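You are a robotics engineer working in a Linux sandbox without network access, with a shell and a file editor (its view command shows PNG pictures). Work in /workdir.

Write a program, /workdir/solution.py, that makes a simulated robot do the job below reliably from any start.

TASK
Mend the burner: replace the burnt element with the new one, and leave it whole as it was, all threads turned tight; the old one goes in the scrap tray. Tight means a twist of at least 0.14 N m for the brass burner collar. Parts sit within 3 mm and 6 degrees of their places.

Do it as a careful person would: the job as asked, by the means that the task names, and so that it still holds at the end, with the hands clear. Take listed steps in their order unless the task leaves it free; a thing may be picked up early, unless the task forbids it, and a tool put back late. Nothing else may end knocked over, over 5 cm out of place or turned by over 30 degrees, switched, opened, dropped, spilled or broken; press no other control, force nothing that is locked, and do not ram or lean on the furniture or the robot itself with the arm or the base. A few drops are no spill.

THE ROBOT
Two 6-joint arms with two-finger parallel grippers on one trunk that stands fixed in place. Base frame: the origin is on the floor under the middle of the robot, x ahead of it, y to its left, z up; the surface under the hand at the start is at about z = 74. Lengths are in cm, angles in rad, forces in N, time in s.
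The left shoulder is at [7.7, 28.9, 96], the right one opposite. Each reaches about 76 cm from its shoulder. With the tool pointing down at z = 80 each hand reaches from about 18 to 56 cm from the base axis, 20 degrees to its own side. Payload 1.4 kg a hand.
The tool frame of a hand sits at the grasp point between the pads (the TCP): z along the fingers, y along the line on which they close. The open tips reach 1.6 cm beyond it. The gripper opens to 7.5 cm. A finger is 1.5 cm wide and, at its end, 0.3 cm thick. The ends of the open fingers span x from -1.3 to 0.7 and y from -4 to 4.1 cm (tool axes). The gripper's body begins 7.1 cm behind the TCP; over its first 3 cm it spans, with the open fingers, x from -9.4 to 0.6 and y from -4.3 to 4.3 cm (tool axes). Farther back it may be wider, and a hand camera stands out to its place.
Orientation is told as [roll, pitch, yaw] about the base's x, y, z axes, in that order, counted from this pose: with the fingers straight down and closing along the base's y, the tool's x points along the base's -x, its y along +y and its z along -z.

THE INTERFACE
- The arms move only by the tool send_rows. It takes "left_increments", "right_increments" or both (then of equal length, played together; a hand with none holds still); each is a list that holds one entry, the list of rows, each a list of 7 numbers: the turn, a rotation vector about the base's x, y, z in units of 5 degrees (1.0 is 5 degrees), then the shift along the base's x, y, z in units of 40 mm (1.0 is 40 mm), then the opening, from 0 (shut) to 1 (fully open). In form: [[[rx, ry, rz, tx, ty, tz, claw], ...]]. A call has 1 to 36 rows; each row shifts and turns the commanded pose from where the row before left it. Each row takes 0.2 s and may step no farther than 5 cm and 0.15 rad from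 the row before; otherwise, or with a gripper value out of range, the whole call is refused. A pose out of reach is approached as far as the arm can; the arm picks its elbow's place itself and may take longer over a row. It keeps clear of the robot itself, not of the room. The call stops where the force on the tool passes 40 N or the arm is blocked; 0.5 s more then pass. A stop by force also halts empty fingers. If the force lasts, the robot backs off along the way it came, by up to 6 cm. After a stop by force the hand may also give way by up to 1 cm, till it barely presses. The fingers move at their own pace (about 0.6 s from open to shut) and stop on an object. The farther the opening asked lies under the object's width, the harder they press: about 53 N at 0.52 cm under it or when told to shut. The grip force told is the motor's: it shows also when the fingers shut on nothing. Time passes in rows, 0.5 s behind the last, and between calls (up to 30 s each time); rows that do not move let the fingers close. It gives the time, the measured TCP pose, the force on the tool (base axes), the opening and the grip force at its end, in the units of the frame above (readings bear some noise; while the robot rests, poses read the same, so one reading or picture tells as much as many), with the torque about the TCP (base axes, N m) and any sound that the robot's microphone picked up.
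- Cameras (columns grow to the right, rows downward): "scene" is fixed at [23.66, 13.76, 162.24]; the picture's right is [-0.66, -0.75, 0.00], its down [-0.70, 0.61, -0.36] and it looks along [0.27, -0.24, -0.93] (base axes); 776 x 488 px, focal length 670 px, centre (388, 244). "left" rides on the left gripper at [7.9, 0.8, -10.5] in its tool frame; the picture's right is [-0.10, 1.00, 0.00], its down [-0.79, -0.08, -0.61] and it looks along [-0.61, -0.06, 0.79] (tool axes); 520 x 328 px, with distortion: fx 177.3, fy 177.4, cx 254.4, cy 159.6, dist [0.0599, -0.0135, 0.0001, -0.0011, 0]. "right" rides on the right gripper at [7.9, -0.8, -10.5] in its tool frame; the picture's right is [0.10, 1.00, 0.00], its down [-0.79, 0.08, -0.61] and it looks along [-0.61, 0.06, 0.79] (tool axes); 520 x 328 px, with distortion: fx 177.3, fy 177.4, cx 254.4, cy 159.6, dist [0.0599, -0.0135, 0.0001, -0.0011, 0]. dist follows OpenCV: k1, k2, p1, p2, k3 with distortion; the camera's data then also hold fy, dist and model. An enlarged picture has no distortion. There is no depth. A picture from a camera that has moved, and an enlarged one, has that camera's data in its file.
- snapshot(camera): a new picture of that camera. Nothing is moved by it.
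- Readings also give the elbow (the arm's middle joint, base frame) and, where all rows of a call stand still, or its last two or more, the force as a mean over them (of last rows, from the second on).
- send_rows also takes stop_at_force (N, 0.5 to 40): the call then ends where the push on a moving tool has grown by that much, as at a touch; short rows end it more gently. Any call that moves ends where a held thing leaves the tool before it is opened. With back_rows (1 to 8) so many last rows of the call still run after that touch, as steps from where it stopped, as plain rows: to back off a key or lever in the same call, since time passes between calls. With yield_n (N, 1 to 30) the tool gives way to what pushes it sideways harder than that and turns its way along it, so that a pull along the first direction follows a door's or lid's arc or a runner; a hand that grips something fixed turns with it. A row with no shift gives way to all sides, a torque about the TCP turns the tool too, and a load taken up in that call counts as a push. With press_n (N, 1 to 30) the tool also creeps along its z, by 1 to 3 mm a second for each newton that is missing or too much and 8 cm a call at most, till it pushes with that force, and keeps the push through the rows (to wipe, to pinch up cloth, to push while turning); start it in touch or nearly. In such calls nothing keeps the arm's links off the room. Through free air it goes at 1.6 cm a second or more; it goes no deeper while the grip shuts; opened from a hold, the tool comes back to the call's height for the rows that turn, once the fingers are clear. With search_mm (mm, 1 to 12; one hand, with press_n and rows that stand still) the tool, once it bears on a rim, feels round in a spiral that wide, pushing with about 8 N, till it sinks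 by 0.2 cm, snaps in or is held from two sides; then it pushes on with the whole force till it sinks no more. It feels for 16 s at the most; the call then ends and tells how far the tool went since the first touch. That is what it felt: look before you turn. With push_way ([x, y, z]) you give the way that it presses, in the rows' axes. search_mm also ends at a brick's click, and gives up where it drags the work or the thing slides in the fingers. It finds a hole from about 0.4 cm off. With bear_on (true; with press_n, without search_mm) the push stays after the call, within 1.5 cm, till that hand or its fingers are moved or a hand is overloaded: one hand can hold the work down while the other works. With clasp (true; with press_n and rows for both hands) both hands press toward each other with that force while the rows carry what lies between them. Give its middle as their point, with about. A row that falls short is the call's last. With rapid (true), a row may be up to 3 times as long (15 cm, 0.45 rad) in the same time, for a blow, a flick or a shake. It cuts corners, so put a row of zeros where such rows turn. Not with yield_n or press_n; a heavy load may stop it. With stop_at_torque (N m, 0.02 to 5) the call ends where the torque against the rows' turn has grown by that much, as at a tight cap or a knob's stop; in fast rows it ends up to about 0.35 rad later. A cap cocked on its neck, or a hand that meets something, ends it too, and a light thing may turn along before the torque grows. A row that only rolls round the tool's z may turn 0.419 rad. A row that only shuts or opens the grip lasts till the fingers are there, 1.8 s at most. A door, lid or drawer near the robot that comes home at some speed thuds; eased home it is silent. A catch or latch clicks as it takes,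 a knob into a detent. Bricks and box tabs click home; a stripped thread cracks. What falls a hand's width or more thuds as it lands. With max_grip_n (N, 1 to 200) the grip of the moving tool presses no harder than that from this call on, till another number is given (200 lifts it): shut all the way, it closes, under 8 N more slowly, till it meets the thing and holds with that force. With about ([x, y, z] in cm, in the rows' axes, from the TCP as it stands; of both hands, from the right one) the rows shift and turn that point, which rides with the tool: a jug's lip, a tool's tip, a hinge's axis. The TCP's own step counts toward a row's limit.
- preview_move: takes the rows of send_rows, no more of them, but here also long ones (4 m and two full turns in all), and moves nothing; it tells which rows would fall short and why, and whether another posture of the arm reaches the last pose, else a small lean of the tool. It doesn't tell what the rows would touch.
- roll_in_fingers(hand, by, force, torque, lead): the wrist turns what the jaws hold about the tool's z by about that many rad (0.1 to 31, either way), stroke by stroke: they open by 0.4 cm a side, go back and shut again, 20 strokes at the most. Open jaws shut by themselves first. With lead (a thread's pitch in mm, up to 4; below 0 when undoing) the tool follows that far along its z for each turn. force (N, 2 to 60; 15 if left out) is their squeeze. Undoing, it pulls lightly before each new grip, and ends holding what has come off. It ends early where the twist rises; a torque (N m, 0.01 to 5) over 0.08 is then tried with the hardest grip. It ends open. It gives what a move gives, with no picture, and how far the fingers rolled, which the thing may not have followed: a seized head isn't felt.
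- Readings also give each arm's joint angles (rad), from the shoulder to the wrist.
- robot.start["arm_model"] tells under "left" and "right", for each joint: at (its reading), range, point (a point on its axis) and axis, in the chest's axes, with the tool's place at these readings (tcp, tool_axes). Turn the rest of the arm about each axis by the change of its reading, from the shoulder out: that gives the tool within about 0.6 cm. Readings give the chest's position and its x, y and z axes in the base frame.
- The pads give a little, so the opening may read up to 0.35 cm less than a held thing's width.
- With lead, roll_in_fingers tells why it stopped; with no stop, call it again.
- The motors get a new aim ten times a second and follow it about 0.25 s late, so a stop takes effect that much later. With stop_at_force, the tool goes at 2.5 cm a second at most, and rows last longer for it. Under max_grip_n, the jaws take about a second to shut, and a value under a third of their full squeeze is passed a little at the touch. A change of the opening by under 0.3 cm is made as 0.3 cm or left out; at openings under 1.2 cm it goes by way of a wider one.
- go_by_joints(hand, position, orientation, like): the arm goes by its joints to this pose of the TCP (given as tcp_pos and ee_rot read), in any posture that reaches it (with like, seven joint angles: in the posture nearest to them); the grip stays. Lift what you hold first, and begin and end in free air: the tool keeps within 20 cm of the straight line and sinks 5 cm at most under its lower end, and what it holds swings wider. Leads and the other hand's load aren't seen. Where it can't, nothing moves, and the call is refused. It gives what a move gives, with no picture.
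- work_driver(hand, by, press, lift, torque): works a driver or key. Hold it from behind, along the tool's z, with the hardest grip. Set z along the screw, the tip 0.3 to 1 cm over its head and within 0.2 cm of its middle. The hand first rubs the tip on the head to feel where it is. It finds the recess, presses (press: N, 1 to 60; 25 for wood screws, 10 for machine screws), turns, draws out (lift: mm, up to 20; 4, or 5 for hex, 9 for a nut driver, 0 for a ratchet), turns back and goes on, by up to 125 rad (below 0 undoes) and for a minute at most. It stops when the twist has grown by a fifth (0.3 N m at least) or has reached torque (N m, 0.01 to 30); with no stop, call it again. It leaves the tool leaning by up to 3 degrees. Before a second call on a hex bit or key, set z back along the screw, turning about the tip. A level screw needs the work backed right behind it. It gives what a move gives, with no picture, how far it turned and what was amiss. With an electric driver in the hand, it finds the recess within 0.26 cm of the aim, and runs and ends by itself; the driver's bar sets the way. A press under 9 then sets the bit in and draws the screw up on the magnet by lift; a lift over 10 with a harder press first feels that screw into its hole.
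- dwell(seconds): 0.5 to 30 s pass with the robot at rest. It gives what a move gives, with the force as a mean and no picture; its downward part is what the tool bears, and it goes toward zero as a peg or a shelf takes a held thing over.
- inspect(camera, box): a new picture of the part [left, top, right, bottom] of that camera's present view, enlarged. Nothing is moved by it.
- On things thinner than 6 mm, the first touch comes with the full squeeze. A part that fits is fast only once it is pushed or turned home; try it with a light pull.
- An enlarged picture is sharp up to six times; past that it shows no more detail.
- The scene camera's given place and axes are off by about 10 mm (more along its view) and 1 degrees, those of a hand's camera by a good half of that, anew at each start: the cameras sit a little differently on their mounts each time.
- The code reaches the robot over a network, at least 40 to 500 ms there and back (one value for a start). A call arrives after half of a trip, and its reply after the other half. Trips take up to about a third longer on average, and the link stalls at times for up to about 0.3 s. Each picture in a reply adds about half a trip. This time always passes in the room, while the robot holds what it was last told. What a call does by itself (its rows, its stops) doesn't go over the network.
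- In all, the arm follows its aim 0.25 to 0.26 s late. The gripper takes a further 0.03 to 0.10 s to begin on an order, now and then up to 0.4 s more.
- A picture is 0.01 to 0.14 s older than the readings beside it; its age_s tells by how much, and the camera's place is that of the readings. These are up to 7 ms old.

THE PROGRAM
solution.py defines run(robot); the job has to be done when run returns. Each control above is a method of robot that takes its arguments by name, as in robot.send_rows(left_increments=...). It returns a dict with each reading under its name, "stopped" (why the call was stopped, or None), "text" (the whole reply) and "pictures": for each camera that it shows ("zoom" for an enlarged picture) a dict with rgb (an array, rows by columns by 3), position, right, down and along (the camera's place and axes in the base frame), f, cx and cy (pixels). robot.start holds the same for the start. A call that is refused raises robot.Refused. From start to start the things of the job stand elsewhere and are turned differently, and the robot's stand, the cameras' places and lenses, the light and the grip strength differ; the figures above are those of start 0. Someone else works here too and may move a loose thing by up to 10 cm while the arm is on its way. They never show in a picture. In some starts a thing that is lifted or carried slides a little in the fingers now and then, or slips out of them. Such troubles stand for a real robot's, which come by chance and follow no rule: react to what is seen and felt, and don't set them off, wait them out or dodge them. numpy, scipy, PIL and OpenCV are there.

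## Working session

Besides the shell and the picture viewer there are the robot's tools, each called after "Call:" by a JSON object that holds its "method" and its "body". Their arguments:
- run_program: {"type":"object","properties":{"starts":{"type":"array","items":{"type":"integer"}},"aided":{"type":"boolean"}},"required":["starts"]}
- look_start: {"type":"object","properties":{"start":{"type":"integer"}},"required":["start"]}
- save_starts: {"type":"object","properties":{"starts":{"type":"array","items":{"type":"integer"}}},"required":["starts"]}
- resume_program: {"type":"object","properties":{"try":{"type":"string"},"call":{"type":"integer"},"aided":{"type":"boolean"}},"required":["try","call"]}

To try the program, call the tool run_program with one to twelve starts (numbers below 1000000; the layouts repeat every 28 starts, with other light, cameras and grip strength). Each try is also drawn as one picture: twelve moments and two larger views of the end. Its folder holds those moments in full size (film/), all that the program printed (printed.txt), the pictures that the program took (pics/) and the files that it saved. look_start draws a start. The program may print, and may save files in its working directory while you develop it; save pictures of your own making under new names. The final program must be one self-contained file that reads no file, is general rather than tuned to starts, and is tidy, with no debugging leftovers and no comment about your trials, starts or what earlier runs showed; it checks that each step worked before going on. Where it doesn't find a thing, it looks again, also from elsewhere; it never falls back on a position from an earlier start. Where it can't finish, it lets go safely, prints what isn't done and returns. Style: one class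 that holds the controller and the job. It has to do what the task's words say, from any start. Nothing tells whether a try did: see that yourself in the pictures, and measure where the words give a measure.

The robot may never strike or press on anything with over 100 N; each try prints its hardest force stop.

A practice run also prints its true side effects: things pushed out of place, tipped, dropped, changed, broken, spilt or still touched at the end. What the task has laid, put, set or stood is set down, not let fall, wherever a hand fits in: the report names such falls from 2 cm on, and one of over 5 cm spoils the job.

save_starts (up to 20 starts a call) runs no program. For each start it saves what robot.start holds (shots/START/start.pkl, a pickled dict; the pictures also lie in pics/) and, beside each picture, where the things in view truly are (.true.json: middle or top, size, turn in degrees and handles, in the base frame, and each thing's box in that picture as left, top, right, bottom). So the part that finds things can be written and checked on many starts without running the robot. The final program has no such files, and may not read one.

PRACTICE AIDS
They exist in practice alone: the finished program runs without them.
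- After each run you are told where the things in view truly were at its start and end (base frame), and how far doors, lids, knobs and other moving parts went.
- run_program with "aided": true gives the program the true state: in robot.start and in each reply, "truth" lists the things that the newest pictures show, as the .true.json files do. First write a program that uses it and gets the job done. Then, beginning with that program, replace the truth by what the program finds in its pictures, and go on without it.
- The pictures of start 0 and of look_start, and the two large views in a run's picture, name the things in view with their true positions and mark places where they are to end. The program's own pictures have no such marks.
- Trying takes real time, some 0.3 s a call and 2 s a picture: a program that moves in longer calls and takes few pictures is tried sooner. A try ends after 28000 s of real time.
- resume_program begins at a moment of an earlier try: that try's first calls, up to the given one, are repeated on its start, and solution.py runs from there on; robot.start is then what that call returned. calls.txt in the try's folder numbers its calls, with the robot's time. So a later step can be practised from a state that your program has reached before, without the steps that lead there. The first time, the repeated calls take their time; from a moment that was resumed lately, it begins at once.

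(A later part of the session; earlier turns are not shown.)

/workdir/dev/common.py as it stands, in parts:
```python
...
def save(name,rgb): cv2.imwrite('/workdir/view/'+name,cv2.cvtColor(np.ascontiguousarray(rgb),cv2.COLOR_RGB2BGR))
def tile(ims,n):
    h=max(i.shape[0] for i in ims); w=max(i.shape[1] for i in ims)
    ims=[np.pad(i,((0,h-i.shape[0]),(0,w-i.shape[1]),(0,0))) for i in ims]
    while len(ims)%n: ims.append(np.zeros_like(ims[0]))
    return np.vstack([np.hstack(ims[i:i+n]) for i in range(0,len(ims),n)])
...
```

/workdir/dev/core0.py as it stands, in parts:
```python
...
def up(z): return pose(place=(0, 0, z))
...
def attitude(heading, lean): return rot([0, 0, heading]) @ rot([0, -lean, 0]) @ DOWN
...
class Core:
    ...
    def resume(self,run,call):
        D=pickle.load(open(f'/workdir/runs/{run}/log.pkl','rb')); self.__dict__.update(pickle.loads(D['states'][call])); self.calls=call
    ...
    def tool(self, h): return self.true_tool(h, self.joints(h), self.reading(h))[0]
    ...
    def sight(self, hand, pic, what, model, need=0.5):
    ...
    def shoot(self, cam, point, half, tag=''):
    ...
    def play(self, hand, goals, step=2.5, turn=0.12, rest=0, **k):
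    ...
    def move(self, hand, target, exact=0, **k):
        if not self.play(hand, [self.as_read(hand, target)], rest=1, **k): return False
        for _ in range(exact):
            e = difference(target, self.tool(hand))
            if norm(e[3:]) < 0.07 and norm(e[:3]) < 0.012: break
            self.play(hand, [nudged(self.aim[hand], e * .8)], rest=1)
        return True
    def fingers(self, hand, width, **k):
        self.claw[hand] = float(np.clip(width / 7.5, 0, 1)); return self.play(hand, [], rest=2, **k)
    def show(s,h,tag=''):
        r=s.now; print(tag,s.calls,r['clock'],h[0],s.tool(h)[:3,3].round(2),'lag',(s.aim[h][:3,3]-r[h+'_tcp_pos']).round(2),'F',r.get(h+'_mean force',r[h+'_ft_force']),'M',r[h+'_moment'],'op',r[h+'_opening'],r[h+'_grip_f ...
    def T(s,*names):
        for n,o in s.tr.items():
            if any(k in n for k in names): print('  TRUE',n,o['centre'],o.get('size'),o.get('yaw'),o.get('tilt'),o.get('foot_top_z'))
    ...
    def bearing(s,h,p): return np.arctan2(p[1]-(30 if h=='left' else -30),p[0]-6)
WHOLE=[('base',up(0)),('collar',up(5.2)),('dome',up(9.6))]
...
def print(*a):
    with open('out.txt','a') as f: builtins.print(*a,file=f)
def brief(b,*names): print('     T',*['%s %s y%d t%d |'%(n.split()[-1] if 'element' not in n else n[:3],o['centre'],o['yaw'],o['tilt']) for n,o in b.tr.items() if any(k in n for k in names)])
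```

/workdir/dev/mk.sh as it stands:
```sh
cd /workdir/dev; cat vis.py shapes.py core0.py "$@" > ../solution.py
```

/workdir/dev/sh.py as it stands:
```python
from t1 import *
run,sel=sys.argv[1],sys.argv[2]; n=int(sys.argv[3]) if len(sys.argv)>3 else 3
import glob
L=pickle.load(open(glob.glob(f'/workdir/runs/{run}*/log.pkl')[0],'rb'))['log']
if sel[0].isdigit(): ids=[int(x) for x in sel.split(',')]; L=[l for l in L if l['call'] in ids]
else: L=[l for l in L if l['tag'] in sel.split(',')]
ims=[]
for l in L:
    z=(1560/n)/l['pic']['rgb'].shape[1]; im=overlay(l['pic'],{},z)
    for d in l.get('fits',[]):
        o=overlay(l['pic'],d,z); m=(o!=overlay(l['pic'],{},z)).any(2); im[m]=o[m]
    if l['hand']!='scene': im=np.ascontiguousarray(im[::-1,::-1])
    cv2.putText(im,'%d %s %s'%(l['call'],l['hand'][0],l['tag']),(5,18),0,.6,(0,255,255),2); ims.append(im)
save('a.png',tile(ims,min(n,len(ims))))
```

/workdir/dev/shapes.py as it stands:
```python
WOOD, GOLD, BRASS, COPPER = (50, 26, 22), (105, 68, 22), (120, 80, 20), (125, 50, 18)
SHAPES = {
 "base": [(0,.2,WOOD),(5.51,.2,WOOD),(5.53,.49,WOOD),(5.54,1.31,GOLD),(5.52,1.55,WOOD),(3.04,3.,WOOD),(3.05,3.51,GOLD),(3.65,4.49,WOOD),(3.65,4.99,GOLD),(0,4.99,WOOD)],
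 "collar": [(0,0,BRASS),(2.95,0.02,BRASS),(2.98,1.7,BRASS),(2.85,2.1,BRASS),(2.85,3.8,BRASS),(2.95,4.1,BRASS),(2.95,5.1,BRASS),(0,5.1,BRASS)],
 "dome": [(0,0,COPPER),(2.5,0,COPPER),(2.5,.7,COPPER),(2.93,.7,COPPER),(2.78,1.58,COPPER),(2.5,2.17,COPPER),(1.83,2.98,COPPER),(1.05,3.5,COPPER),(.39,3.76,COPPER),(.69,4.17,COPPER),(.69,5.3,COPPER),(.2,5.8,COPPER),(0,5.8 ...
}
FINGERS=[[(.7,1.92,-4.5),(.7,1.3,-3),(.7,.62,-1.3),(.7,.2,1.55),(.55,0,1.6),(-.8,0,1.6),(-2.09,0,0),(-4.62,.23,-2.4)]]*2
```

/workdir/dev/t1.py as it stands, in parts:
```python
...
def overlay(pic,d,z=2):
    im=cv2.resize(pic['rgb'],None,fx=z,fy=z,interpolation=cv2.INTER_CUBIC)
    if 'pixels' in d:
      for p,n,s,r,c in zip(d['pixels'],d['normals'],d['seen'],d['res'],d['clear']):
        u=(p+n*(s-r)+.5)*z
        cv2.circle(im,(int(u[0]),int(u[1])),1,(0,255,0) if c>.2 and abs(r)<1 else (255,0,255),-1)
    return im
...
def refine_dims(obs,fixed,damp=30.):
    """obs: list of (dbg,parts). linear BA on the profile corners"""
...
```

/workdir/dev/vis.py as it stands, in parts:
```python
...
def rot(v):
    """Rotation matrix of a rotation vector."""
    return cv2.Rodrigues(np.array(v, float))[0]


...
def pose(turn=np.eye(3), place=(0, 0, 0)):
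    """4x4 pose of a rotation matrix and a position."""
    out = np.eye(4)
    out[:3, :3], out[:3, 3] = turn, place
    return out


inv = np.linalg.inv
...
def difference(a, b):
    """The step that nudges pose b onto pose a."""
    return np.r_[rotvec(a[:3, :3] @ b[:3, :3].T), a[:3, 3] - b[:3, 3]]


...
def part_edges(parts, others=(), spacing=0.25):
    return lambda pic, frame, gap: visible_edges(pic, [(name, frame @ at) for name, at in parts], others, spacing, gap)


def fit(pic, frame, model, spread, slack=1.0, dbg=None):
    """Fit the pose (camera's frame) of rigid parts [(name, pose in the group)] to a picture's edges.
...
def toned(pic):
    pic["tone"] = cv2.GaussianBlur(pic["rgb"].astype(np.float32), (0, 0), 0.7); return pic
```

Call:
{"method": "resume_program", "body": {"try": "009_start3", "call": 99, "aided": true}}

```text
start 3: the program ran to its end; ended at 402 s after 112 calls; force stops 0; side effects: ib collar is still touched; picture: runs/010_start3/film.png
truly, at the start (base frame, cm): incense burner middle [41.1, -12.4, 77.1], turned -110.0 degrees; new element middle [31.1, -42.3, 75.2], turned -106.0 degrees; pierced copper dome middle [41.1, -12.4, 86.5], turned -110.0 degrees; brass burner collar middle [41.1, -12.4, 81.7], turned -110.0 degrees; scrap tray top [37.3, 8.0, 74.4], turned -90.0 degrees; scrap tray middle [37.3, 8.0, 75.1], turned -90.0 degrees; spares block middle [37.3, -36.5, 74.8], turned -90.0 degrees; leaflet middle [60.7, -27.6, 87.3], turned -88.0 degrees; kohl pencil box middle [45.3, 27.5, 74.8], turned -93.0 degrees; pink mailer right inner wall middle [33.1, 35.1, 74.1], turned to 0.0 degrees (shut 90.0, open 0.0); pink mailer right wall top middle [33.1, 38.5, 74.1], turned to 0.0 degrees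 (shut 90.0, open 0.0); nose pin box middle [52.5, 30.0, 74.9], turned -86.0 degrees
truly, at the end (base frame, cm): incense burner middle [41.1, -12.4, 77.1], turned -110.0 degrees; new element middle [31.1, -42.3, 75.2], turned -106.0 degrees; clay guard ring middle [41.1, -12.5, 81.1], turned -110.0 degrees; steel incense dish middle [41.1, -12.4, 82.4], turned -110.0 degrees; pierced copper dome middle [35.0, -25.1, 76.9], turned -127.0 degrees; brass burner collar middle [40.9, -12.5, 84.2], turned -113.0 degrees; scrap tray top [37.3, 8.0, 74.4], turned -90.0 degrees; scrap tray middle [37.3, 8.0, 75.1], turned -90.0 degrees; leaflet middle [60.7, -27.6, 87.3], turned -88.0 degrees; spares block middle [37.3, -36.5, 74.8], turned -90.0 degrees; pink mailer right inner wall middle [33.1, 35.1, 74.1], turned to 0.0 degrees (shut 90.0, open 0.0); kohl pencil box middle [45.3, 27.5, 74.8], turned -93.0 degrees; pink mailer right wall top middle [33.1, 38.5, 74.1], turned to 0.0 degrees (shut 90.0, open 0.0); pink mailer right outer wall middle [33.1, 42.0, 74.1], turned to -0.0 degrees (shut 90.0, open 0.0); pink mailer right front ear middle [24.4, 43.0, 74.1], turned to -0.0 degrees (shut 90.0, open 0.0); nose pin box middle [52.5, 30.0, 74.9], turned -86.0 degrees
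truly, parts that move: pink mailer right inner wall turns from 90 (shut) to 0 (open) degrees: 0 at the start, 0 to 0 on the way, 0 at the end; pink mailer right wall top turns from 90 (shut) to 0 (open) degrees: 0 at the start, 0 to 0 on the way, 0 at the end; pink mailer right outer wall turns from 90 (shut) to 0 (open) degrees: -0 at the start, -0 to -0 on the way, -0 at the end; pink mailer right front ear turns from 90 (shut) to 0 (open) degrees: -0 at the start, -0 to -0 on the way, -0 at the end; pink mailer right back ear turns from 90 (shut) to 0 (open) degrees: 0 at the start, 0 to 0 on the way, 0 at the end
```

```bash
cd /workdir/dev; tail -n 2 ../runs/009*/calls.txt; cat ../runs/010*/out.txt | cut -c1-200
```

```text
98 146.2 s send_rows
99 146.6 s inspect
pull 0 dz 0.03 104 161.0 r [ 40.97 -12.34  82.99] lag [ 0.14 -0.06  0.5 ] F [-2.25, -0.82, -5.21] M [-0.05, 0.2, -0.08] op 5.81 28.9  
     T burner [41.1, -12.4, 77.1] y-110 t0 | collar [41.1, -12.4, 81.9] y56 t0 |
pull 1 dz 0.02 111 177.2 r [ 40.96 -12.34  82.97] lag [ 0.15 -0.06  0.6 ] F [0.55, 0.09, -2.94] M [0.04, 0.27, -0.07] op 5.81 28.4  
     T burner [41.1, -12.4, 77.1] y-110 t0 | collar [41.1, -12.4, 81.9] y148 t0 |
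pull 2 dz 0.06 118 194.1 r [ 41.05 -12.43  83.21] lag [0.06 0.03 0.43] F [-2.03, -0.79, -2.67] M [0.0, -0.06, -0.08] op 5.77 28.6  
     T burner [41.1, -12.4, 77.1] y-110 t0 | collar [41.1, -12.4, 82.0] y-121 t0 |
pull 3 dz 0.02 125 210.4 r [ 41.01 -12.35  83.12] lag [ 0.1  -0.05  0.59] F [-0.42, 0.44, -3.07] M [-0.03, -0.28, -0.05] op 5.77 29.1  
     T burner [41.1, -12.4, 77.1] y-110 t0 | collar [41.1, -12.4, 82.0] y-30 t0 |
pull 4 dz 0.02 132 226.8 r [ 40.96 -12.34  83.24] lag [ 0.15 -0.06  0.54] F [0.05, -0.31, -2.65] M [0.03, 0.11, -0.1] op 5.77 29.4  
     T burner [41.1, -12.4, 77.1] y-110 t0 | collar [41.1, -12.4, 82.1] y60 t0 |
pull 5 dz 0.03 139 243.3 r [ 41.03 -12.35  83.32] lag [ 0.08 -0.06  0.53] F [-3.62, -1.29, -4.55] M [-0.01, 0.07, -0.04] op 5.77 29.5  
     T burner [41.1, -12.4, 77.1] y-110 t0 | collar [41.1, -12.4, 82.2] y151 t0 |
pull 6 dz 0.01 146 259.7 r [ 40.99 -12.34  83.23] lag [ 0.12 -0.07  0.69] F [-1.22, -0.04, -3.12] M [0.0, -0.08, -0.02] op 5.77 28.7  
     T burner [41.1, -12.4, 77.1] y-110 t0 | collar [41.1, -12.4, 82.2] y-118 t0 |
pull 7 dz 0.03 153 276.2 r [ 40.96 -12.33  83.35] lag [ 0.15 -0.08  0.64] F [-1.77, -0.97, -3.59] M [-0.05, -0.1, -0.02] op 5.77 28.6  
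     T burner [41.1, -12.4, 77.1] y-110 t0 | collar [41.1, -12.4, 82.3] y-28 t0 |
pull 8 dz 0.02 160 292.5 r [ 41.01 -12.3   83.46] lag [ 0.1  -0.11  0.6 ] F [-2.69, -0.52, -2.06] M [-0.1, -0.18, -0.06] op 5.77 29.1  
     T burner [41.1, -12.4, 77.1] y-110 t0 | collar [41.1, -12.4, 82.3] y62 t0 |
pull 9 dz 0.03 167 309.0 r [ 41.   -12.3   83.55] lag [ 0.11 -0.11  0.58] F [-3.3, -1.03, -4.12] M [-0.12, -0.12, -0.05] op 5.81 29.3  
     T burner [41.1, -12.4, 77.1] y-110 t0 | collar [41.1, -12.4, 82.4] y153 t0 |
pull 10 dz 0.02 174 325.3 r [ 40.99 -12.29  83.56] lag [ 0.12 -0.12  0.64] F [-1.54, -0.29, -3.64] M [-0.1, -0.18, -0.06] op 5.81 28.6  
     T burner [41.1, -12.4, 77.1] y-110 t0 | collar [41.1, -12.4, 82.5] y-117 t0 |
pull 11 dz 0.07 181 341.8 r [ 41.   -12.31  83.62] lag [ 0.12 -0.1   0.64] F [-0.81, -0.22, -2.16] M [0.01, -0.01, -0.01] op 5.81 28.8  
     T burner [41.1, -12.4, 77.1] y-110 t0 | collar [41.1, -12.5, 82.6] y-26 t1 |
pull 12 dz -0.00 188 358.2 r [ 41.01 -12.35  83.66] lag [ 0.1  -0.06  0.68] F [-0.24, -0.07, -2.18] M [-0.03, -0.06, -0.01] op 5.85 28.8  
     T burner [41.1, -12.4, 77.1] y-110 t0 | collar [41.1, -12.4, 82.5] y66 t0 |
pull 13 dz 0.11 195 374.6 r [ 40.95 -12.33  83.72] lag [ 0.16 -0.08  0.69] F [-0.78, -0.41, -1.58] M [0.0, 0.06, -0.03] op 5.85 29.1  
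     T burner [41.1, -12.4, 77.1] y-110 t0 | collar [41.1, -12.4, 82.6] y157 t1 |
pull 14 dz 0.26 202 391.0 r [ 40.91 -12.38  84.01] lag [ 0.21 -0.03  0.46] F [-1.94, -0.76, -2.16] M [-0.01, 0.02, -0.01] op 5.85 28.7  
     T burner [41.1, -12.4, 77.1] y-110 t0 | collar [41.0, -12.5, 82.7] y-113 t1 |
pull 204 393.6 r [ 40.84 -12.38  84.27] lag [ 0.28 -0.02  0.7 ] F [0.22, -0.18, -2.27] M [-0.04, -0.02, -0.01] op 5.85 28.8  
     T burner [41.1, -12.4, 77.1] y-110 t0 | collar [41.0, -12.5, 83.0] y-113 t1 |
pull 206 396.1 r [ 40.82 -12.47  84.48] lag [0.3  0.07 0.99] F [-0.16, 0.1, -2.92] M [0.01, -0.01, 0.0] op 5.85 27.7  
     T burner [41.1, -12.4, 77.1] y-110 t0 | collar [40.9, -12.5, 83.2] y-113 t1 |
pull 208 398.6 r [ 40.78 -12.44  85.04] lag [0.35 0.04 0.92] F [0.22, 0.13, -2.82] M [0.0, 0.0, -0.02] op 5.85 27.7  
     T burner [41.1, -12.4, 77.1] y-110 t0 | collar [40.9, -12.5, 83.7] y-113 t1 |
pull 210 401.2 r [ 40.78 -12.48  85.46] lag [0.35 0.08 1.  ] F [0.41, 0.21, -2.99] M [0.04, -0.04, -0.02] op 5.85 28.5  
     T burner [41.1, -12.4, 77.1] y-110 t0 | collar [40.9, -12.5, 84.2] y-113 t1 |
```

```bash
cd /workdir/dev; cat > e7.py <<'E'
def setdown(b,h,p,z,lean,name):
    a=b.bearing(h,p); zc=b.tool(h)[2,3]-74
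    b.move(h,pose(attitude(a,lean),p+[0,0,zc+1]))
    b.move(h,pose(attitude(a,lean),p+[0,0,z+1.5]),exact=1)
    for i in range(12):
        b.play(h,[up(-.3)@b.aim[h]],rest=3)
        if b.now[h+'_mean force'][2]>1.5: break
    b.show(h,'down'); b.fingers(h,7.5)
    for dy,l,back,zz in[(0,lean,0,z+3),(0,0,-3,z+3),(0,.9,2,z+3),(0,.5,0,14)]:
        b.move(h,pose(attitude(a+dy,l),p+[-back*np.cos(a),-back*np.sin(a),zz])); b.shoot(h,p+[0,0,z/2],4,name)
    b.T(name)
def job(b):
    b.resume('010_start3',211)
    h='right'; c=b.place['burner'][:3,3].copy(); az=b.bearing(h,c); u=np.array([np.cos(az),np.sin(az),0])
    P=lambda a,z,lean=.25,back=0: pose(attitude(az+a,lean),c+[0,0,z]-back*u)
    b.play(h,[up(5)@b.aim[h]],step=1,rest=1); b.shoot('scene',c+[0,0,9],4,'v'); b.shoot(h,c+[0,0,9],6,'v')
    setdown(b,h,np.array([45,-27,74.]),3.7,.25,'collar')
    def views(tag):
        b.move(h,P(0,13,.9,3)); b.shoot(h,c+[0,0,7],4,tag)
        b.move(h,P(0,13,0,-2)); b.shoot(h,c+[0,0,7],4,tag)
        b.move(h,P(0,12,.4)); b.sight(h,b.shoot(h,c+[0,0,3],8,tag),'burner',part_edges(WHOLE[:1])); b.shoot(h,c+[0,0,7],4,tag);b.shoot('scene',c+[0,0,7],3,tag)
    views('s_dish'); b.T('ring','dish','burnt')
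    b.fingers(h,6); b.move(h,P(0,9.7,.4),exact=2); b.fingers(h,0,max_grip_n=15); b.show(h,'grip'); b.shoot(h,c+[0,0,8],4,'g')
    b.play(h,[up(3)@b.aim[h]],step=.5,rest=3); b.show(h,'lift'); b.shoot(h,c+[0,0,9],5,'g'); b.T('ring','dish','burnt')
    setdown(b,h,np.array([29,-16,74.]),2.1,.4,'dish')
    views('s_ring')
    b.fingers(h,6); b.move(h,P(0,8.3,.4),exact=2); b.fingers(h,0,max_grip_n=15); b.show(h,'grip'); b.shoot(h,c+[0,0,7],4,'g')
    b.play(h,[up(3)@b.aim[h]],step=.5,rest=3); b.show(h,'lift'); b.shoot(h,c+[0,0,8],5,'g'); b.T('ring','burnt')
    setdown(b,h,np.array([28,-30,74.]),2.1,.4,'ring')
    views('s_old')
    b.fingers(h,5); b.move(h,P(0,8.3,.4),exact=2); b.fingers(h,0,max_grip_n=40); b.show(h,'grip'); b.shoot(h,c+[0,0,7],4,'g')
    for i in range(10):
        b.play(h,[up(.3)@b.aim[h]],rest=3); b.show(h,'pull'); b.shoot(h,c+[0,0,6],7,'pull'); brief(b,'incense b','burnt')
        if b.tr['incense burner']['centre'][2]>77.5: break
E
sh mk.sh e7.py
```

```text
(no output)
```

Call:
{"method": "resume_program", "body": {"try": "010_start3", "call": 211, "aided": true}}

```text
start 3: the program crashed; ended at 517 s after 73 calls; force stops 0; side effects: ib burnt is still touched; picture: runs/011_start3/film.png
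truly, at the start (base frame, cm): incense burner middle [41.1, -12.4, 77.1], turned -110.0 degrees; new element middle [31.1, -42.3, 75.2], turned -106.0 degrees; pierced copper dome middle [41.1, -12.4, 86.5], turned -110.0 degrees; brass burner collar middle [41.1, -12.4, 81.7], turned -110.0 degrees; scrap tray top [37.3, 8.0, 74.4], turned -90.0 degrees; scrap tray middle [37.3, 8.0, 75.1], turned -90.0 degrees; spares block middle [37.3, -36.5, 74.8], turned -90.0 degrees; leaflet middle [60.7, -27.6, 87.3], turned -88.0 degrees; kohl pencil box middle [45.3, 27.5, 74.8], turned -93.0 degrees; pink mailer right inner wall middle [33.1, 35.1, 74.1], turned to 0.0 degrees (shut 90.0, open 0.0); pink mailer right wall top middle [33.1, 38.5, 74.1], turned to 0.0 degrees (shut 90.0, open 0.0); nose pin box middle [52.5, 30.0, 74.9], turned -86.0 degrees
truly, at the end (base frame, cm): incense burner middle [41.1, -12.4, 77.1], turned -110.0 degrees; new element middle [31.1, -42.3, 75.2], turned -106.0 degrees; clay guard ring middle [28.9, -16.0, 74.9], turned -105.0 degrees; steel incense dish middle [28.9, -16.0, 76.2], turned -105.0 degrees; pierced copper dome middle [35.0, -25.1, 76.9], turned -127.0 degrees; brass burner collar middle [45.2, -27.2, 76.5], turned 180.0 degrees; burnt element middle [28.2, -29.5, 75.4], turned -136.0 degrees; scrap tray top [37.3, 8.0, 74.4], turned -90.0 degrees; spares block middle [37.3, -36.5, 74.8], turned -90.0 degrees; pink mailer right inner wall middle [33.1, 35.1, 74.1], turned to 0.0 degrees (shut 90.0, open 0.0); scrap tray middle [37.3, 8.0, 75.1], turned -90.0 degrees; kohl pencil box middle [45.3, 27.5, 74.8], turned -93.0 degrees; pink mailer right wall top middle [33.1, 38.5, 74.1], turned to 0.0 degrees (shut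 90.0, open 0.0); leaflet middle [60.7, -27.6, 87.3], turned -88.0 degrees; pink mailer right outer wall middle [33.1, 42.0, 74.1], turned to -0.0 degrees (shut 90.0, open 0.0); pink mailer right front ear middle [24.4, 43.0, 74.1], turned to -0.0 degrees (shut 90.0, open 0.0)
truly, parts that move: pink mailer right inner wall turns from 90 (shut) to 0 (open) degrees: 0 at the start, 0 to 0 on the way, 0 at the end; pink mailer right wall top turns from 90 (shut) to 0 (open) degrees: 0 at the start, 0 to 0 on the way, 0 at the end; pink mailer right outer wall turns from 90 (shut) to 0 (open) degrees: -0 at the start, -0 to -0 on the way, -0 at the end; pink mailer right front ear turns from 90 (shut) to 0 (open) degrees: -0 at the start, -0 to -0 on the way, -0 at the end; pink mailer right back ear turns from 90 (shut) to 0 (open) degrees: 0 at the start, 0 to 0 on the way, 0 at the end
Traceback (most recent call last):
  File "solution.py", line 428, in run
    try: job(b)
         ~~~^^^
  File "solution.py", line 462, in job
    setdown(b,h,np.array([28,-30,74.]),2.1,.4,'ring')
    ~~~~~~~^^^^^^^^^^^^^^^^^^^^^^^^^^^^^^^^^^^^^^^^^^
  File "solution.py", line 440, in setdown
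    if b.now[h+'_mean force'][2]>1.5: break
       ~~~~~^^^^^^^^^^^^^^^^^
KeyError: 'right_mean force'
```

```bash
cd /workdir/dev; cat ../runs/011*/out.txt | cut -c1-200; python3 sh.py 011 s_dish,s_ring,s_old 5
```

```text
down 224 425.2 r [ 45.03 -27.04  77.69] lag [ 0.29 -0.19 -0.06] F [-0.21, 0.18, 2.71] M [-0.05, 0.13, 0.0] op 5.85 28.7  
  TRUE brass burner collar [45.2, -27.2, 76.5] [5.9, 5.9, 5.1] 180.0 0 [74.0, 79.1]
   sight 239 burner 0.72 [0.  0.1 0. ] [ 0.09  0.03 -0.  ]
  TRUE steel incense dish [41.1, -12.4, 82.4] [4.7, 4.6, 1.5] -110.0 0 [81.6, 83.1]
  TRUE clay guard ring [41.1, -12.5, 81.1] [4.7, 4.6, 1.7] -110.0 0 [80.2, 81.9]
grip 246 457.3 r [ 41.1  -12.38  83.54] lag [-0.02 -0.15  0.27] F [-0.34, -0.3, 0.17] M [0.05, 0.04, 0.07] op 4.62 15.5  
lift 248 460.9 r [ 40.92 -12.43  85.97] lag [ 0.18 -0.08  0.83] F [0.18, -0.2, -1.85] M [-0.01, -0.02, 0.02] op 4.62 14.5  
  TRUE steel incense dish [40.9, -12.6, 84.8] [4.7, 4.6, 1.5] -110.0 1 [84.0, 85.6]
  TRUE clay guard ring [40.8, -12.5, 83.5] [4.7, 4.6, 1.7] -110.0 1 [82.6, 84.4]
  TRUE burnt element [41.1, -12.4, 80.4] [3.6, 3.6, 2.4] -110.0 0 [79.2, 81.6]
down 253 469.1 r [ 28.92 -16.03  77.37] lag [ 0.21 -0.04  0.1 ] F [-1.68, -0.33, 4.42] M [0.03, 0.02, -0.03] op 4.62 15.2  
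UNREACHABLE [ 0.54842946  0.10958913  0.          3.05433    -0.92708234  1.58754551
  0.03311345]
  TRUE steel incense dish [28.9, -16.0, 76.2] [4.7, 4.6, 1.5] -105.0 0 [75.4, 76.9]
   sight 268 burner 0.86 [-0.1 -0.  -0. ] [0.03 0.02 0.07]
grip 275 501.8 r [ 41.16 -12.45  82.29] lag [-0.6  -0.65  0.4 ] F [-0.48, 0.04, -0.2] M [0.06, -0.02, -0.01] op 3.51 15.4  
lift 277 505.3 r [ 40.92 -12.58  84.92] lag [-0.35 -0.5   0.75] F [-0.32, -0.16, -1.54] M [-0.02, -0.01, 0.01] op 3.51 15.0  
  TRUE clay guard ring [28.9, -16.0, 74.9] [4.7, 4.6, 1.7] -105.0 0 [74.0, 75.7]
  TRUE burnt element [40.8, -12.6, 83.1] [3.6, 3.6, 2.4] -109.0 1 [81.8, 84.3]
```

View /workdir/view/a.png

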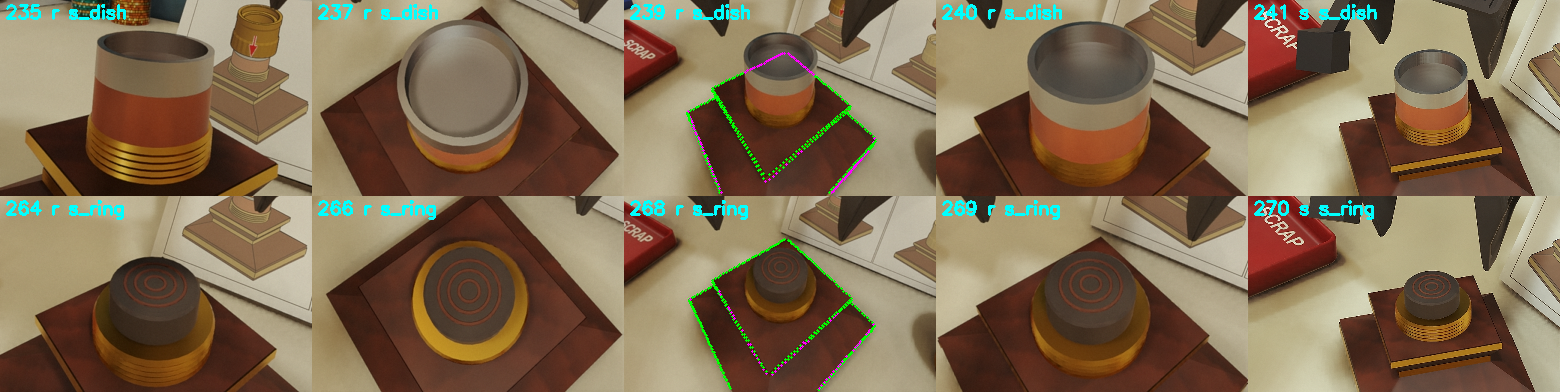

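```bash
cd /workdir/dev; cat > e8.py <<'E'
def job(b):
    b.resume('011_start3',278)
    h='right'; c=b.place['burner'][:3,3].copy(); az=b.bearing(h,c); u=np.array([np.cos(az),np.sin(az),0])
    P=lambda a,z,lean=.25,back=0: pose(attitude(az+a,lean),c+[0,0,z]-back*u)
    b.move(h,P(0,14,.4)); b.shoot(h,c+[0,0,6.2],2.5,'neck'); b.shoot(h,c+[0,0,5],7,'neck');b.shoot(h,b.tool(h)[:3,3]-[0,0,1.5],3,'old')
    b.move(h,P(0,19,.4,4)); b.shoot(h,c+[0,0,6.2],2.5,'neck'); b.shoot('scene',c+[0,0,6.2],2.5,'neck')
    p=np.array([36,-5,96.]); 
    b.move(h,pose(attitude(.6,.4),p))
    al=b.bearing('left',p); v=np.array([np.cos(al),np.sin(al),0])
    for lean,dz in((.95,-2),(1.3,-4),(1.6,-6)):
        b.move('left',pose(attitude(al,lean),p-v*6+[0,0,dz])); b.shoot('left',p-[0,0,2],2.8,'pins'); b.T('burnt')
E
sh mk.sh e8.py
```

```text
(no output)
```

Call:
{"method": "resume_program", "body": {"try": "011_start3", "call": 278, "aided": true}}

```text
start 3: the program ran to its end; ended at 524 s after 14 calls; force stops 0; side effects: ib burnt is still touched; picture: runs/012_start3/film.png
truly, at the start (base frame, cm): incense burner middle [41.1, -12.4, 77.1], turned -110.0 degrees; new element middle [31.1, -42.3, 75.2], turned -106.0 degrees; pierced copper dome middle [41.1, -12.4, 86.5], turned -110.0 degrees; brass burner collar middle [41.1, -12.4, 81.7], turned -110.0 degrees; scrap tray top [37.3, 8.0, 74.4], turned -90.0 degrees; scrap tray middle [37.3, 8.0, 75.1], turned -90.0 degrees; spares block middle [37.3, -36.5, 74.8], turned -90.0 degrees; leaflet middle [60.7, -27.6, 87.3], turned -88.0 degrees; kohl pencil box middle [45.3, 27.5, 74.8], turned -93.0 degrees; pink mailer right inner wall middle [33.1, 35.1, 74.1], turned to 0.0 degrees (shut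 90.0, open 0.0); pink mailer right wall top middle [33.1, 38.5, 74.1], turned to 0.0 degrees (shut 90.0, open 0.0); nose pin box middle [52.5, 30.0, 74.9], turned -86.0 degrees
truly, at the end (base frame, cm): incense burner middle [41.1, -12.4, 77.1], turned -110.0 degrees; new element middle [31.1, -42.3, 75.2], turned -106.0 degrees; clay guard ring middle [28.9, -16.0, 74.9], turned -105.0 degrees; steel incense dish middle [28.9, -16.0, 76.2], turned -105.0 degrees; pierced copper dome middle [35.0, -25.1, 76.9], turned -127.0 degrees; brass burner collar middle [45.2, -27.2, 76.5], turned 180.0 degrees; burnt element middle [36.3, -4.4, 93.6], turned -102.0 degrees; scrap tray top [37.3, 8.0, 74.4], turned -90.0 degrees; scrap tray middle [37.3, 8.0, 75.1], turned -90.0 degrees; kohl pencil box middle [45.3, 27.5, 74.8], turned -93.0 degrees; leaflet middle [60.7, -27.6, 87.3], turned -88.0 degrees; spares block middle [37.3, -36.5, 74.8], turned -90.0 degrees; pink mailer right inner wall middle [33.1, 35.1, 74.1], turned to 0.0 degrees (shut 90.0, open 0.0); nose pin box middle [52.5, 30.0, 74.9], turned -86.0 degrees; pink mailer right wall top middle [33.1, 38.5, 74.1], turned to 0.0 degrees (shut 90.0, open 0.0)
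truly, parts that move: pink mailer right inner wall turns from 90 (shut) to 0 (open) degrees: 0 at the start, 0 to 0 on the way, 0 at the end; pink mailer right wall top turns from 90 (shut) to 0 (open) degrees: 0 at the start, 0 to 0 on the way, 0 at the end; pink mailer right outer wall turns from 90 (shut) to 0 (open) degrees: -0 at the start, -0 to -0 on the way, -0 at the end; pink mailer right front ear turns from 90 (shut) to 0 (open) degrees: -0 at the start, -0 to -0 on the way, -0 at the end
```

```bash
cd /workdir/dev; cat ../runs/012*/out.txt | cut -c1-200; python3 sh.py 011 v,collar,dish 4; cp ../view/a.png ../view/b.png; python3 sh.py 012 neck,old,pins 3
```

```text
  TRUE burnt element [36.3, -4.4, 93.6] [3.6, 3.6, 2.4] -102.0 9 [92.1, 95.2]
  TRUE burnt element [36.3, -4.4, 93.6] [3.6, 3.6, 2.4] -102.0 9 [92.1, 95.2]
UNREACHABLE [ 0.84801659  0.53546951  0.          2.8086162  -1.53589     1.55373395
 -0.01671805]
  TRUE burnt element [36.3, -4.4, 93.6] [3.6, 3.6, 2.4] -102.0 9 [92.1, 95.2]
```

View /workdir/view/a.png

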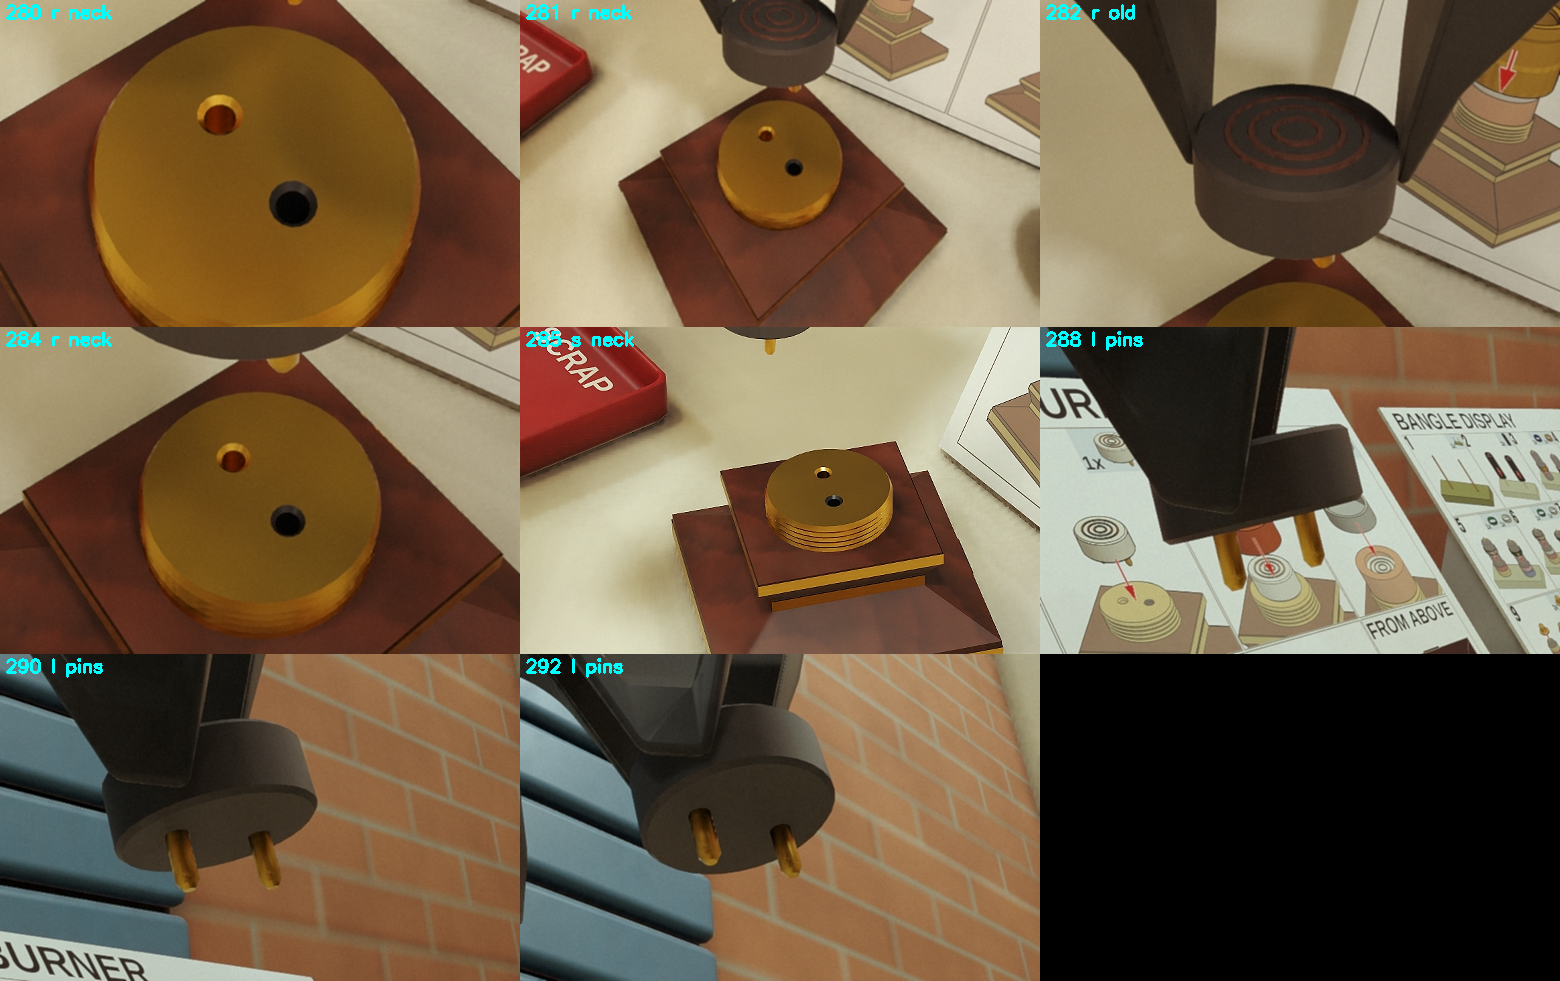

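View /workdir/view/b.png

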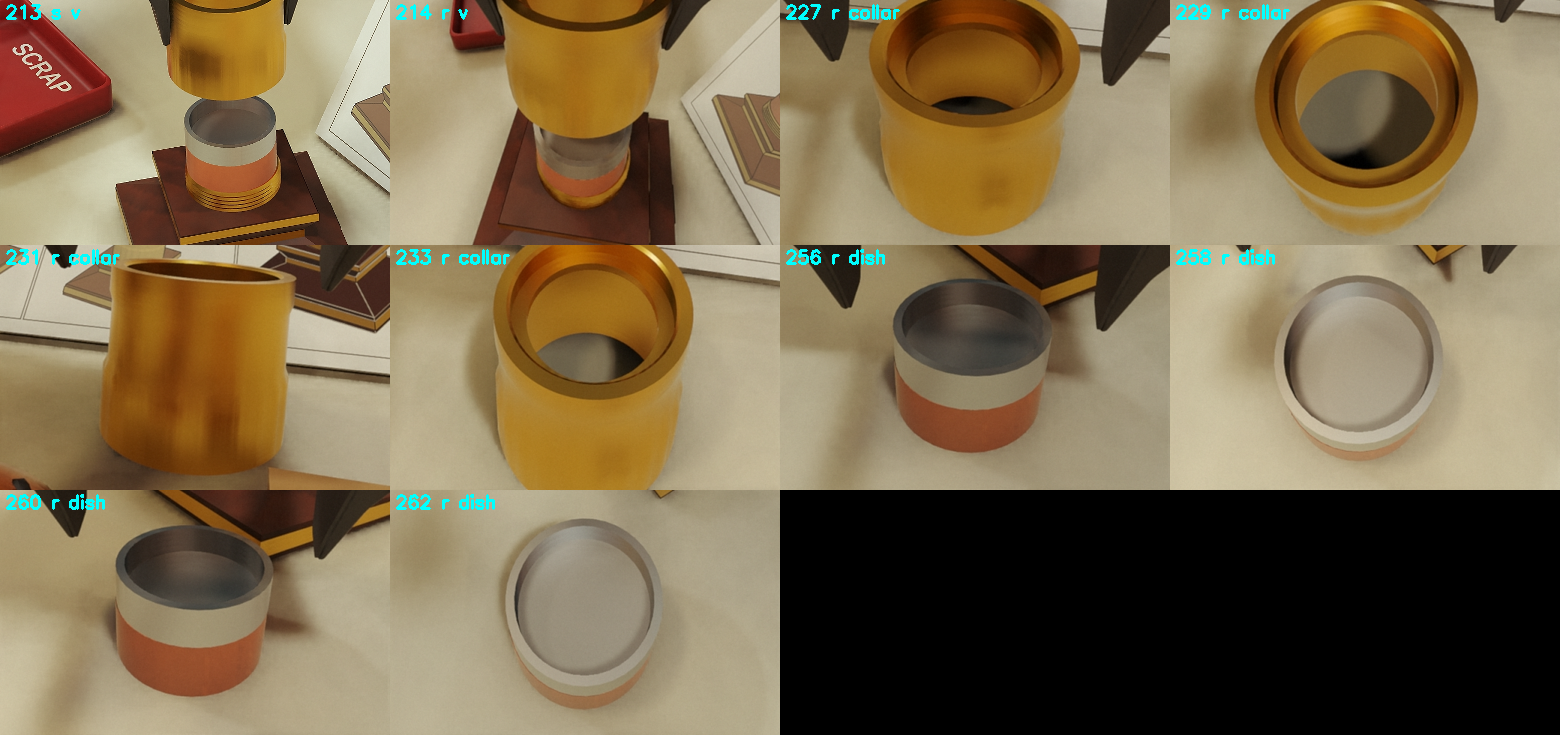

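```bash
cd /workdir/dev; cat > shapes.py <<'E'
WOOD, GOLD, BRASS, COPPER = (58, 28, 22), (110, 70, 22), (140, 92, 20), (135, 55, 18)
RIM, CLAY, STEEL, SHADE, WHITE, COIL, SOOT = (105,70,15),(160,70,38),(140,130,105),(85,75,62),(215,215,200),(150,75,30),(62,50,40)
def element(body,coil): return [(0,1,body),(1.7,1,body),(1.8,1.1,body),(1.8,2.3,body),(1.7,2.4,body),(1.25,2.4,body),(1.15,2.4,coil),(.85,2.4,body),(.75,2.4,coil),(.45,2.4,body),(.35,2.4,coil),(0,2.4,body)]
SHAPES = {
 "base": [(0,.2,WOOD),(5.51,.2,WOOD),(5.53,.49,WOOD),(5.54,1.31,GOLD),(5.52,1.55,WOOD),(3.04,3.,WOOD),(3.05,3.51,GOLD),(3.65,4.49,WOOD),(3.65,4.99,GOLD),(0,4.99,WOOD)],
 "neck": [(0,5,BRASS),(2.42,5,BRASS),(2.42,6,BRASS),(2.25,6.2,BRASS),(0,6.2,BRASS)],
 "collar": [(2.5,0,BRASS),(2.95,0.02,BRASS),(2.98,1.7,BRASS),(2.85,2.1,BRASS),(2.85,3.8,BRASS),(2.95,4.1,BRASS),(2.95,5.1,BRASS),(2.5,5.1,RIM),(2.4,4.3,RIM),(2.05,4.3,RIM),(2.05,3.9,RIM),(2.45,3.9,RIM),(2.5,0,RIM)],
 "dome": [(0,0,COPPER),(2.3,0,COPPER),(2.4,.7,COPPER),(2.93,.7,COPPER),(2.78,1.58,COPPER),(2.5,2.17,COPPER),(1.83,2.98,COPPER),(1.05,3.5,COPPER),(.39,3.76,COPPER),(.69,4.17,COPPER),(.69,5.3,COPPER),(.2,5.8,COPPER),(0,5.8,COPPER)],
 "ring": [(1.9,0,CLAY),(2.33,0,CLAY),(2.33,1.7,CLAY),(1.9,1.7,CLAY),(1.9,0,CLAY)],
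 "dish": [(0,0,STEEL),(1.8,0,STEEL),(1.8,.3,STEEL),(2.33,.3,STEEL),(2.33,1.5,STEEL),(2.05,1.5,SHADE),(2.05,.5,SHADE),(0,.5,SHADE)],
 "old": element(SOOT,(85,42,28)), "new": element(WHITE,COIL),
 "pin": [(0,0,BRASS),(.07,0,BRASS),(.17,.2,BRASS),(.17,1,BRASS)],
 "socket": [(.32,6.19,BRASS),(.32,6.21,(30,22,15)),(0,6.21,(30,22,15))],
}
FINGERS=[[(.7,1.92,-4.5),(.7,1.3,-3),(.7,.62,-1.3),(.7,.2,1.55),(.55,0,1.6),(-.8,0,1.6),(-2.09,0,0),(-4.62,.23,-2.4)]]*2
E
cat > t4.py <<'E'
from t1 import *
L=sum([pickle.load(open(f'../runs/{r}_start3/log.pkl','rb'))['log'] for r in('008','011','012')],[])
at=lambda x,z=0: pose(place=(x,0,z))
BASE=[('base',up(0)),('neck',up(0))]
G={'s_dish':('incense burner',BASE+[('ring',up(6.2)),('dish',up(7.6))]),'s_ring':('incense burner',BASE+[('old',up(5.2))]),'neck':('incense burner',BASE+[('socket',at(.9))]),
'collar':('brass burner collar',[('collar',up(0))]),'dish':('clay guard ring',[('ring',up(0)),('dish',up(1.4))]),'dome':('pierced copper dome',[('dome',up(0))]),'burner':('incense burner',WHOLE)}
data=[]
for l in L:
    if l['tag'] not in G or l['hand']=='scene': continue
    n,l['parts']=G[l['tag']]; o=[o for o in l['truth'] if o['name']==n][0]
    l['F']=inv(l['C'])@pose(rot([0,0,np.radians(o['yaw'])]),[*o['centre'][:2],74]); l['F0']=l['F']; toned(l['pic']); data.append(l)
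S=np.diag([.004]*3+[.1]*3)**2
for it in range(4):
    for l in data:
        l['d']={}; l['F'],l['info'],l['q']=fit(l['pic'],l['F0'],part_edges(l['parts'],spacing=.15),S,slack=.3,dbg=l['d'])
    if it<3: out=refine_dims([(l['d'],l['parts']) for l in data if l['q']>.4],[('base',1,1),('base',3,0),('ring',1,1),('ring',1,0),('collar',1,1)])
for k,v in out.items(): print(k,v)
for l in data[11:]: print(l['call'],l['tag'],'%.2f'%l['q'],(l['C'][:3,:3]@difference(l['F'],l['F0'])[3:]).round(2),end='; ')
save('a.png',tile([overlay(l['pic'],l['d'],1)[::-1,::-1] for l in data if l['call'] in(235,269,284,227,256,61)],3))
E
python3 t4.py
```

```text
base (0.00?,0.20?) (5.48,0.20) (5.50,0.52?) (5.54,1.27?) (5.53,1.65) (3.04,3.05?) (3.04,3.55?) (3.66,4.53) (3.66,5.04) (0.00?,4.99?)
neck (0.00?,5.00?) (2.42,5.01) (2.44,6.06?) (2.24?,6.19?) (0.00?,6.20?)
collar (2.54?,0.03?) (2.93?,0.02) (2.97?,1.72?) (2.84?,2.12?) (2.84?,3.79?) (2.91,4.11?) (2.97?,5.11?) (2.53?,5.08?) (2.40?,4.30?) (2.03?,4.29?) (2.05?,3.90?) (2.45?,3.90?) (2.54?,0.03?)
dome (0.00?,0.00?) (2.30?,0.00?) (2.40?,0.70?) (2.92?,0.66?) (2.75?,1.64?) (2.51?,2.13?) (1.86?,3.01?) (1.05?,3.50?) (0.39?,3.76?) (0.67?,4.17?) (0.69,5.29?) (0.21?,5.81?) (0.00?,5.80?)
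ring (1.90?,0.00?) (2.33,-0.00) (2.36,1.78) (1.90?,1.70?) (1.90?,0.00?)
dish (0.00?,0.00?) (1.80?,0.00?) (1.80?,0.30?) (2.36,0.38) (2.36,1.59) (2.05?,1.50?) (2.05?,0.50?) (0.00?,0.50?)
old (0.00?,1.00?) (1.70?,1.00?) (1.80,1.13) (1.81,2.33) (1.79,2.34) (1.27,2.44) (1.14,2.43) (0.86,2.44) (0.74,2.43) (0.46,2.44) (0.34,2.44) (0.00?,2.40?)
new (0.00?,1.00?) (1.70?,1.00?) (1.80?,1.10?) (1.80?,2.30?) (1.70?,2.40?) (1.25?,2.40?) (1.15?,2.40?) (0.85?,2.40?) (0.75?,2.40?) (0.45?,2.40?) (0.35?,2.40?) (0.00?,2.40?)
pin (0.00?,0.00?) (0.07?,0.00?) (0.17?,0.20?) (0.17?,1.00?)
socket (0.35,6.29) (0.35,6.29) (0.00?,6.21?)
260 dish 0.76 [0.04 0.08 0.01]; 262 dish 0.35 [ 0.05  0.22 -0.01]; 264 s_ring 0.79 [ 0.05  0.01 -0.09]; 266 s_ring 0.86 [ 0.08 -0.09 -0.21]; 268 s_ring 0.79 [ 0.06  0.04 -0.1 ]; 269 s_ring 0.78 [ 0.03  0.   -0.07]; 280 neck 0.64 [ 0.02  0.03 -0.09]; 281 neck 0.74 [ 0.01  0.01 -0.1 ]; 284 neck 0.65 [ 0.04 -0.04 -0.11]; 
```

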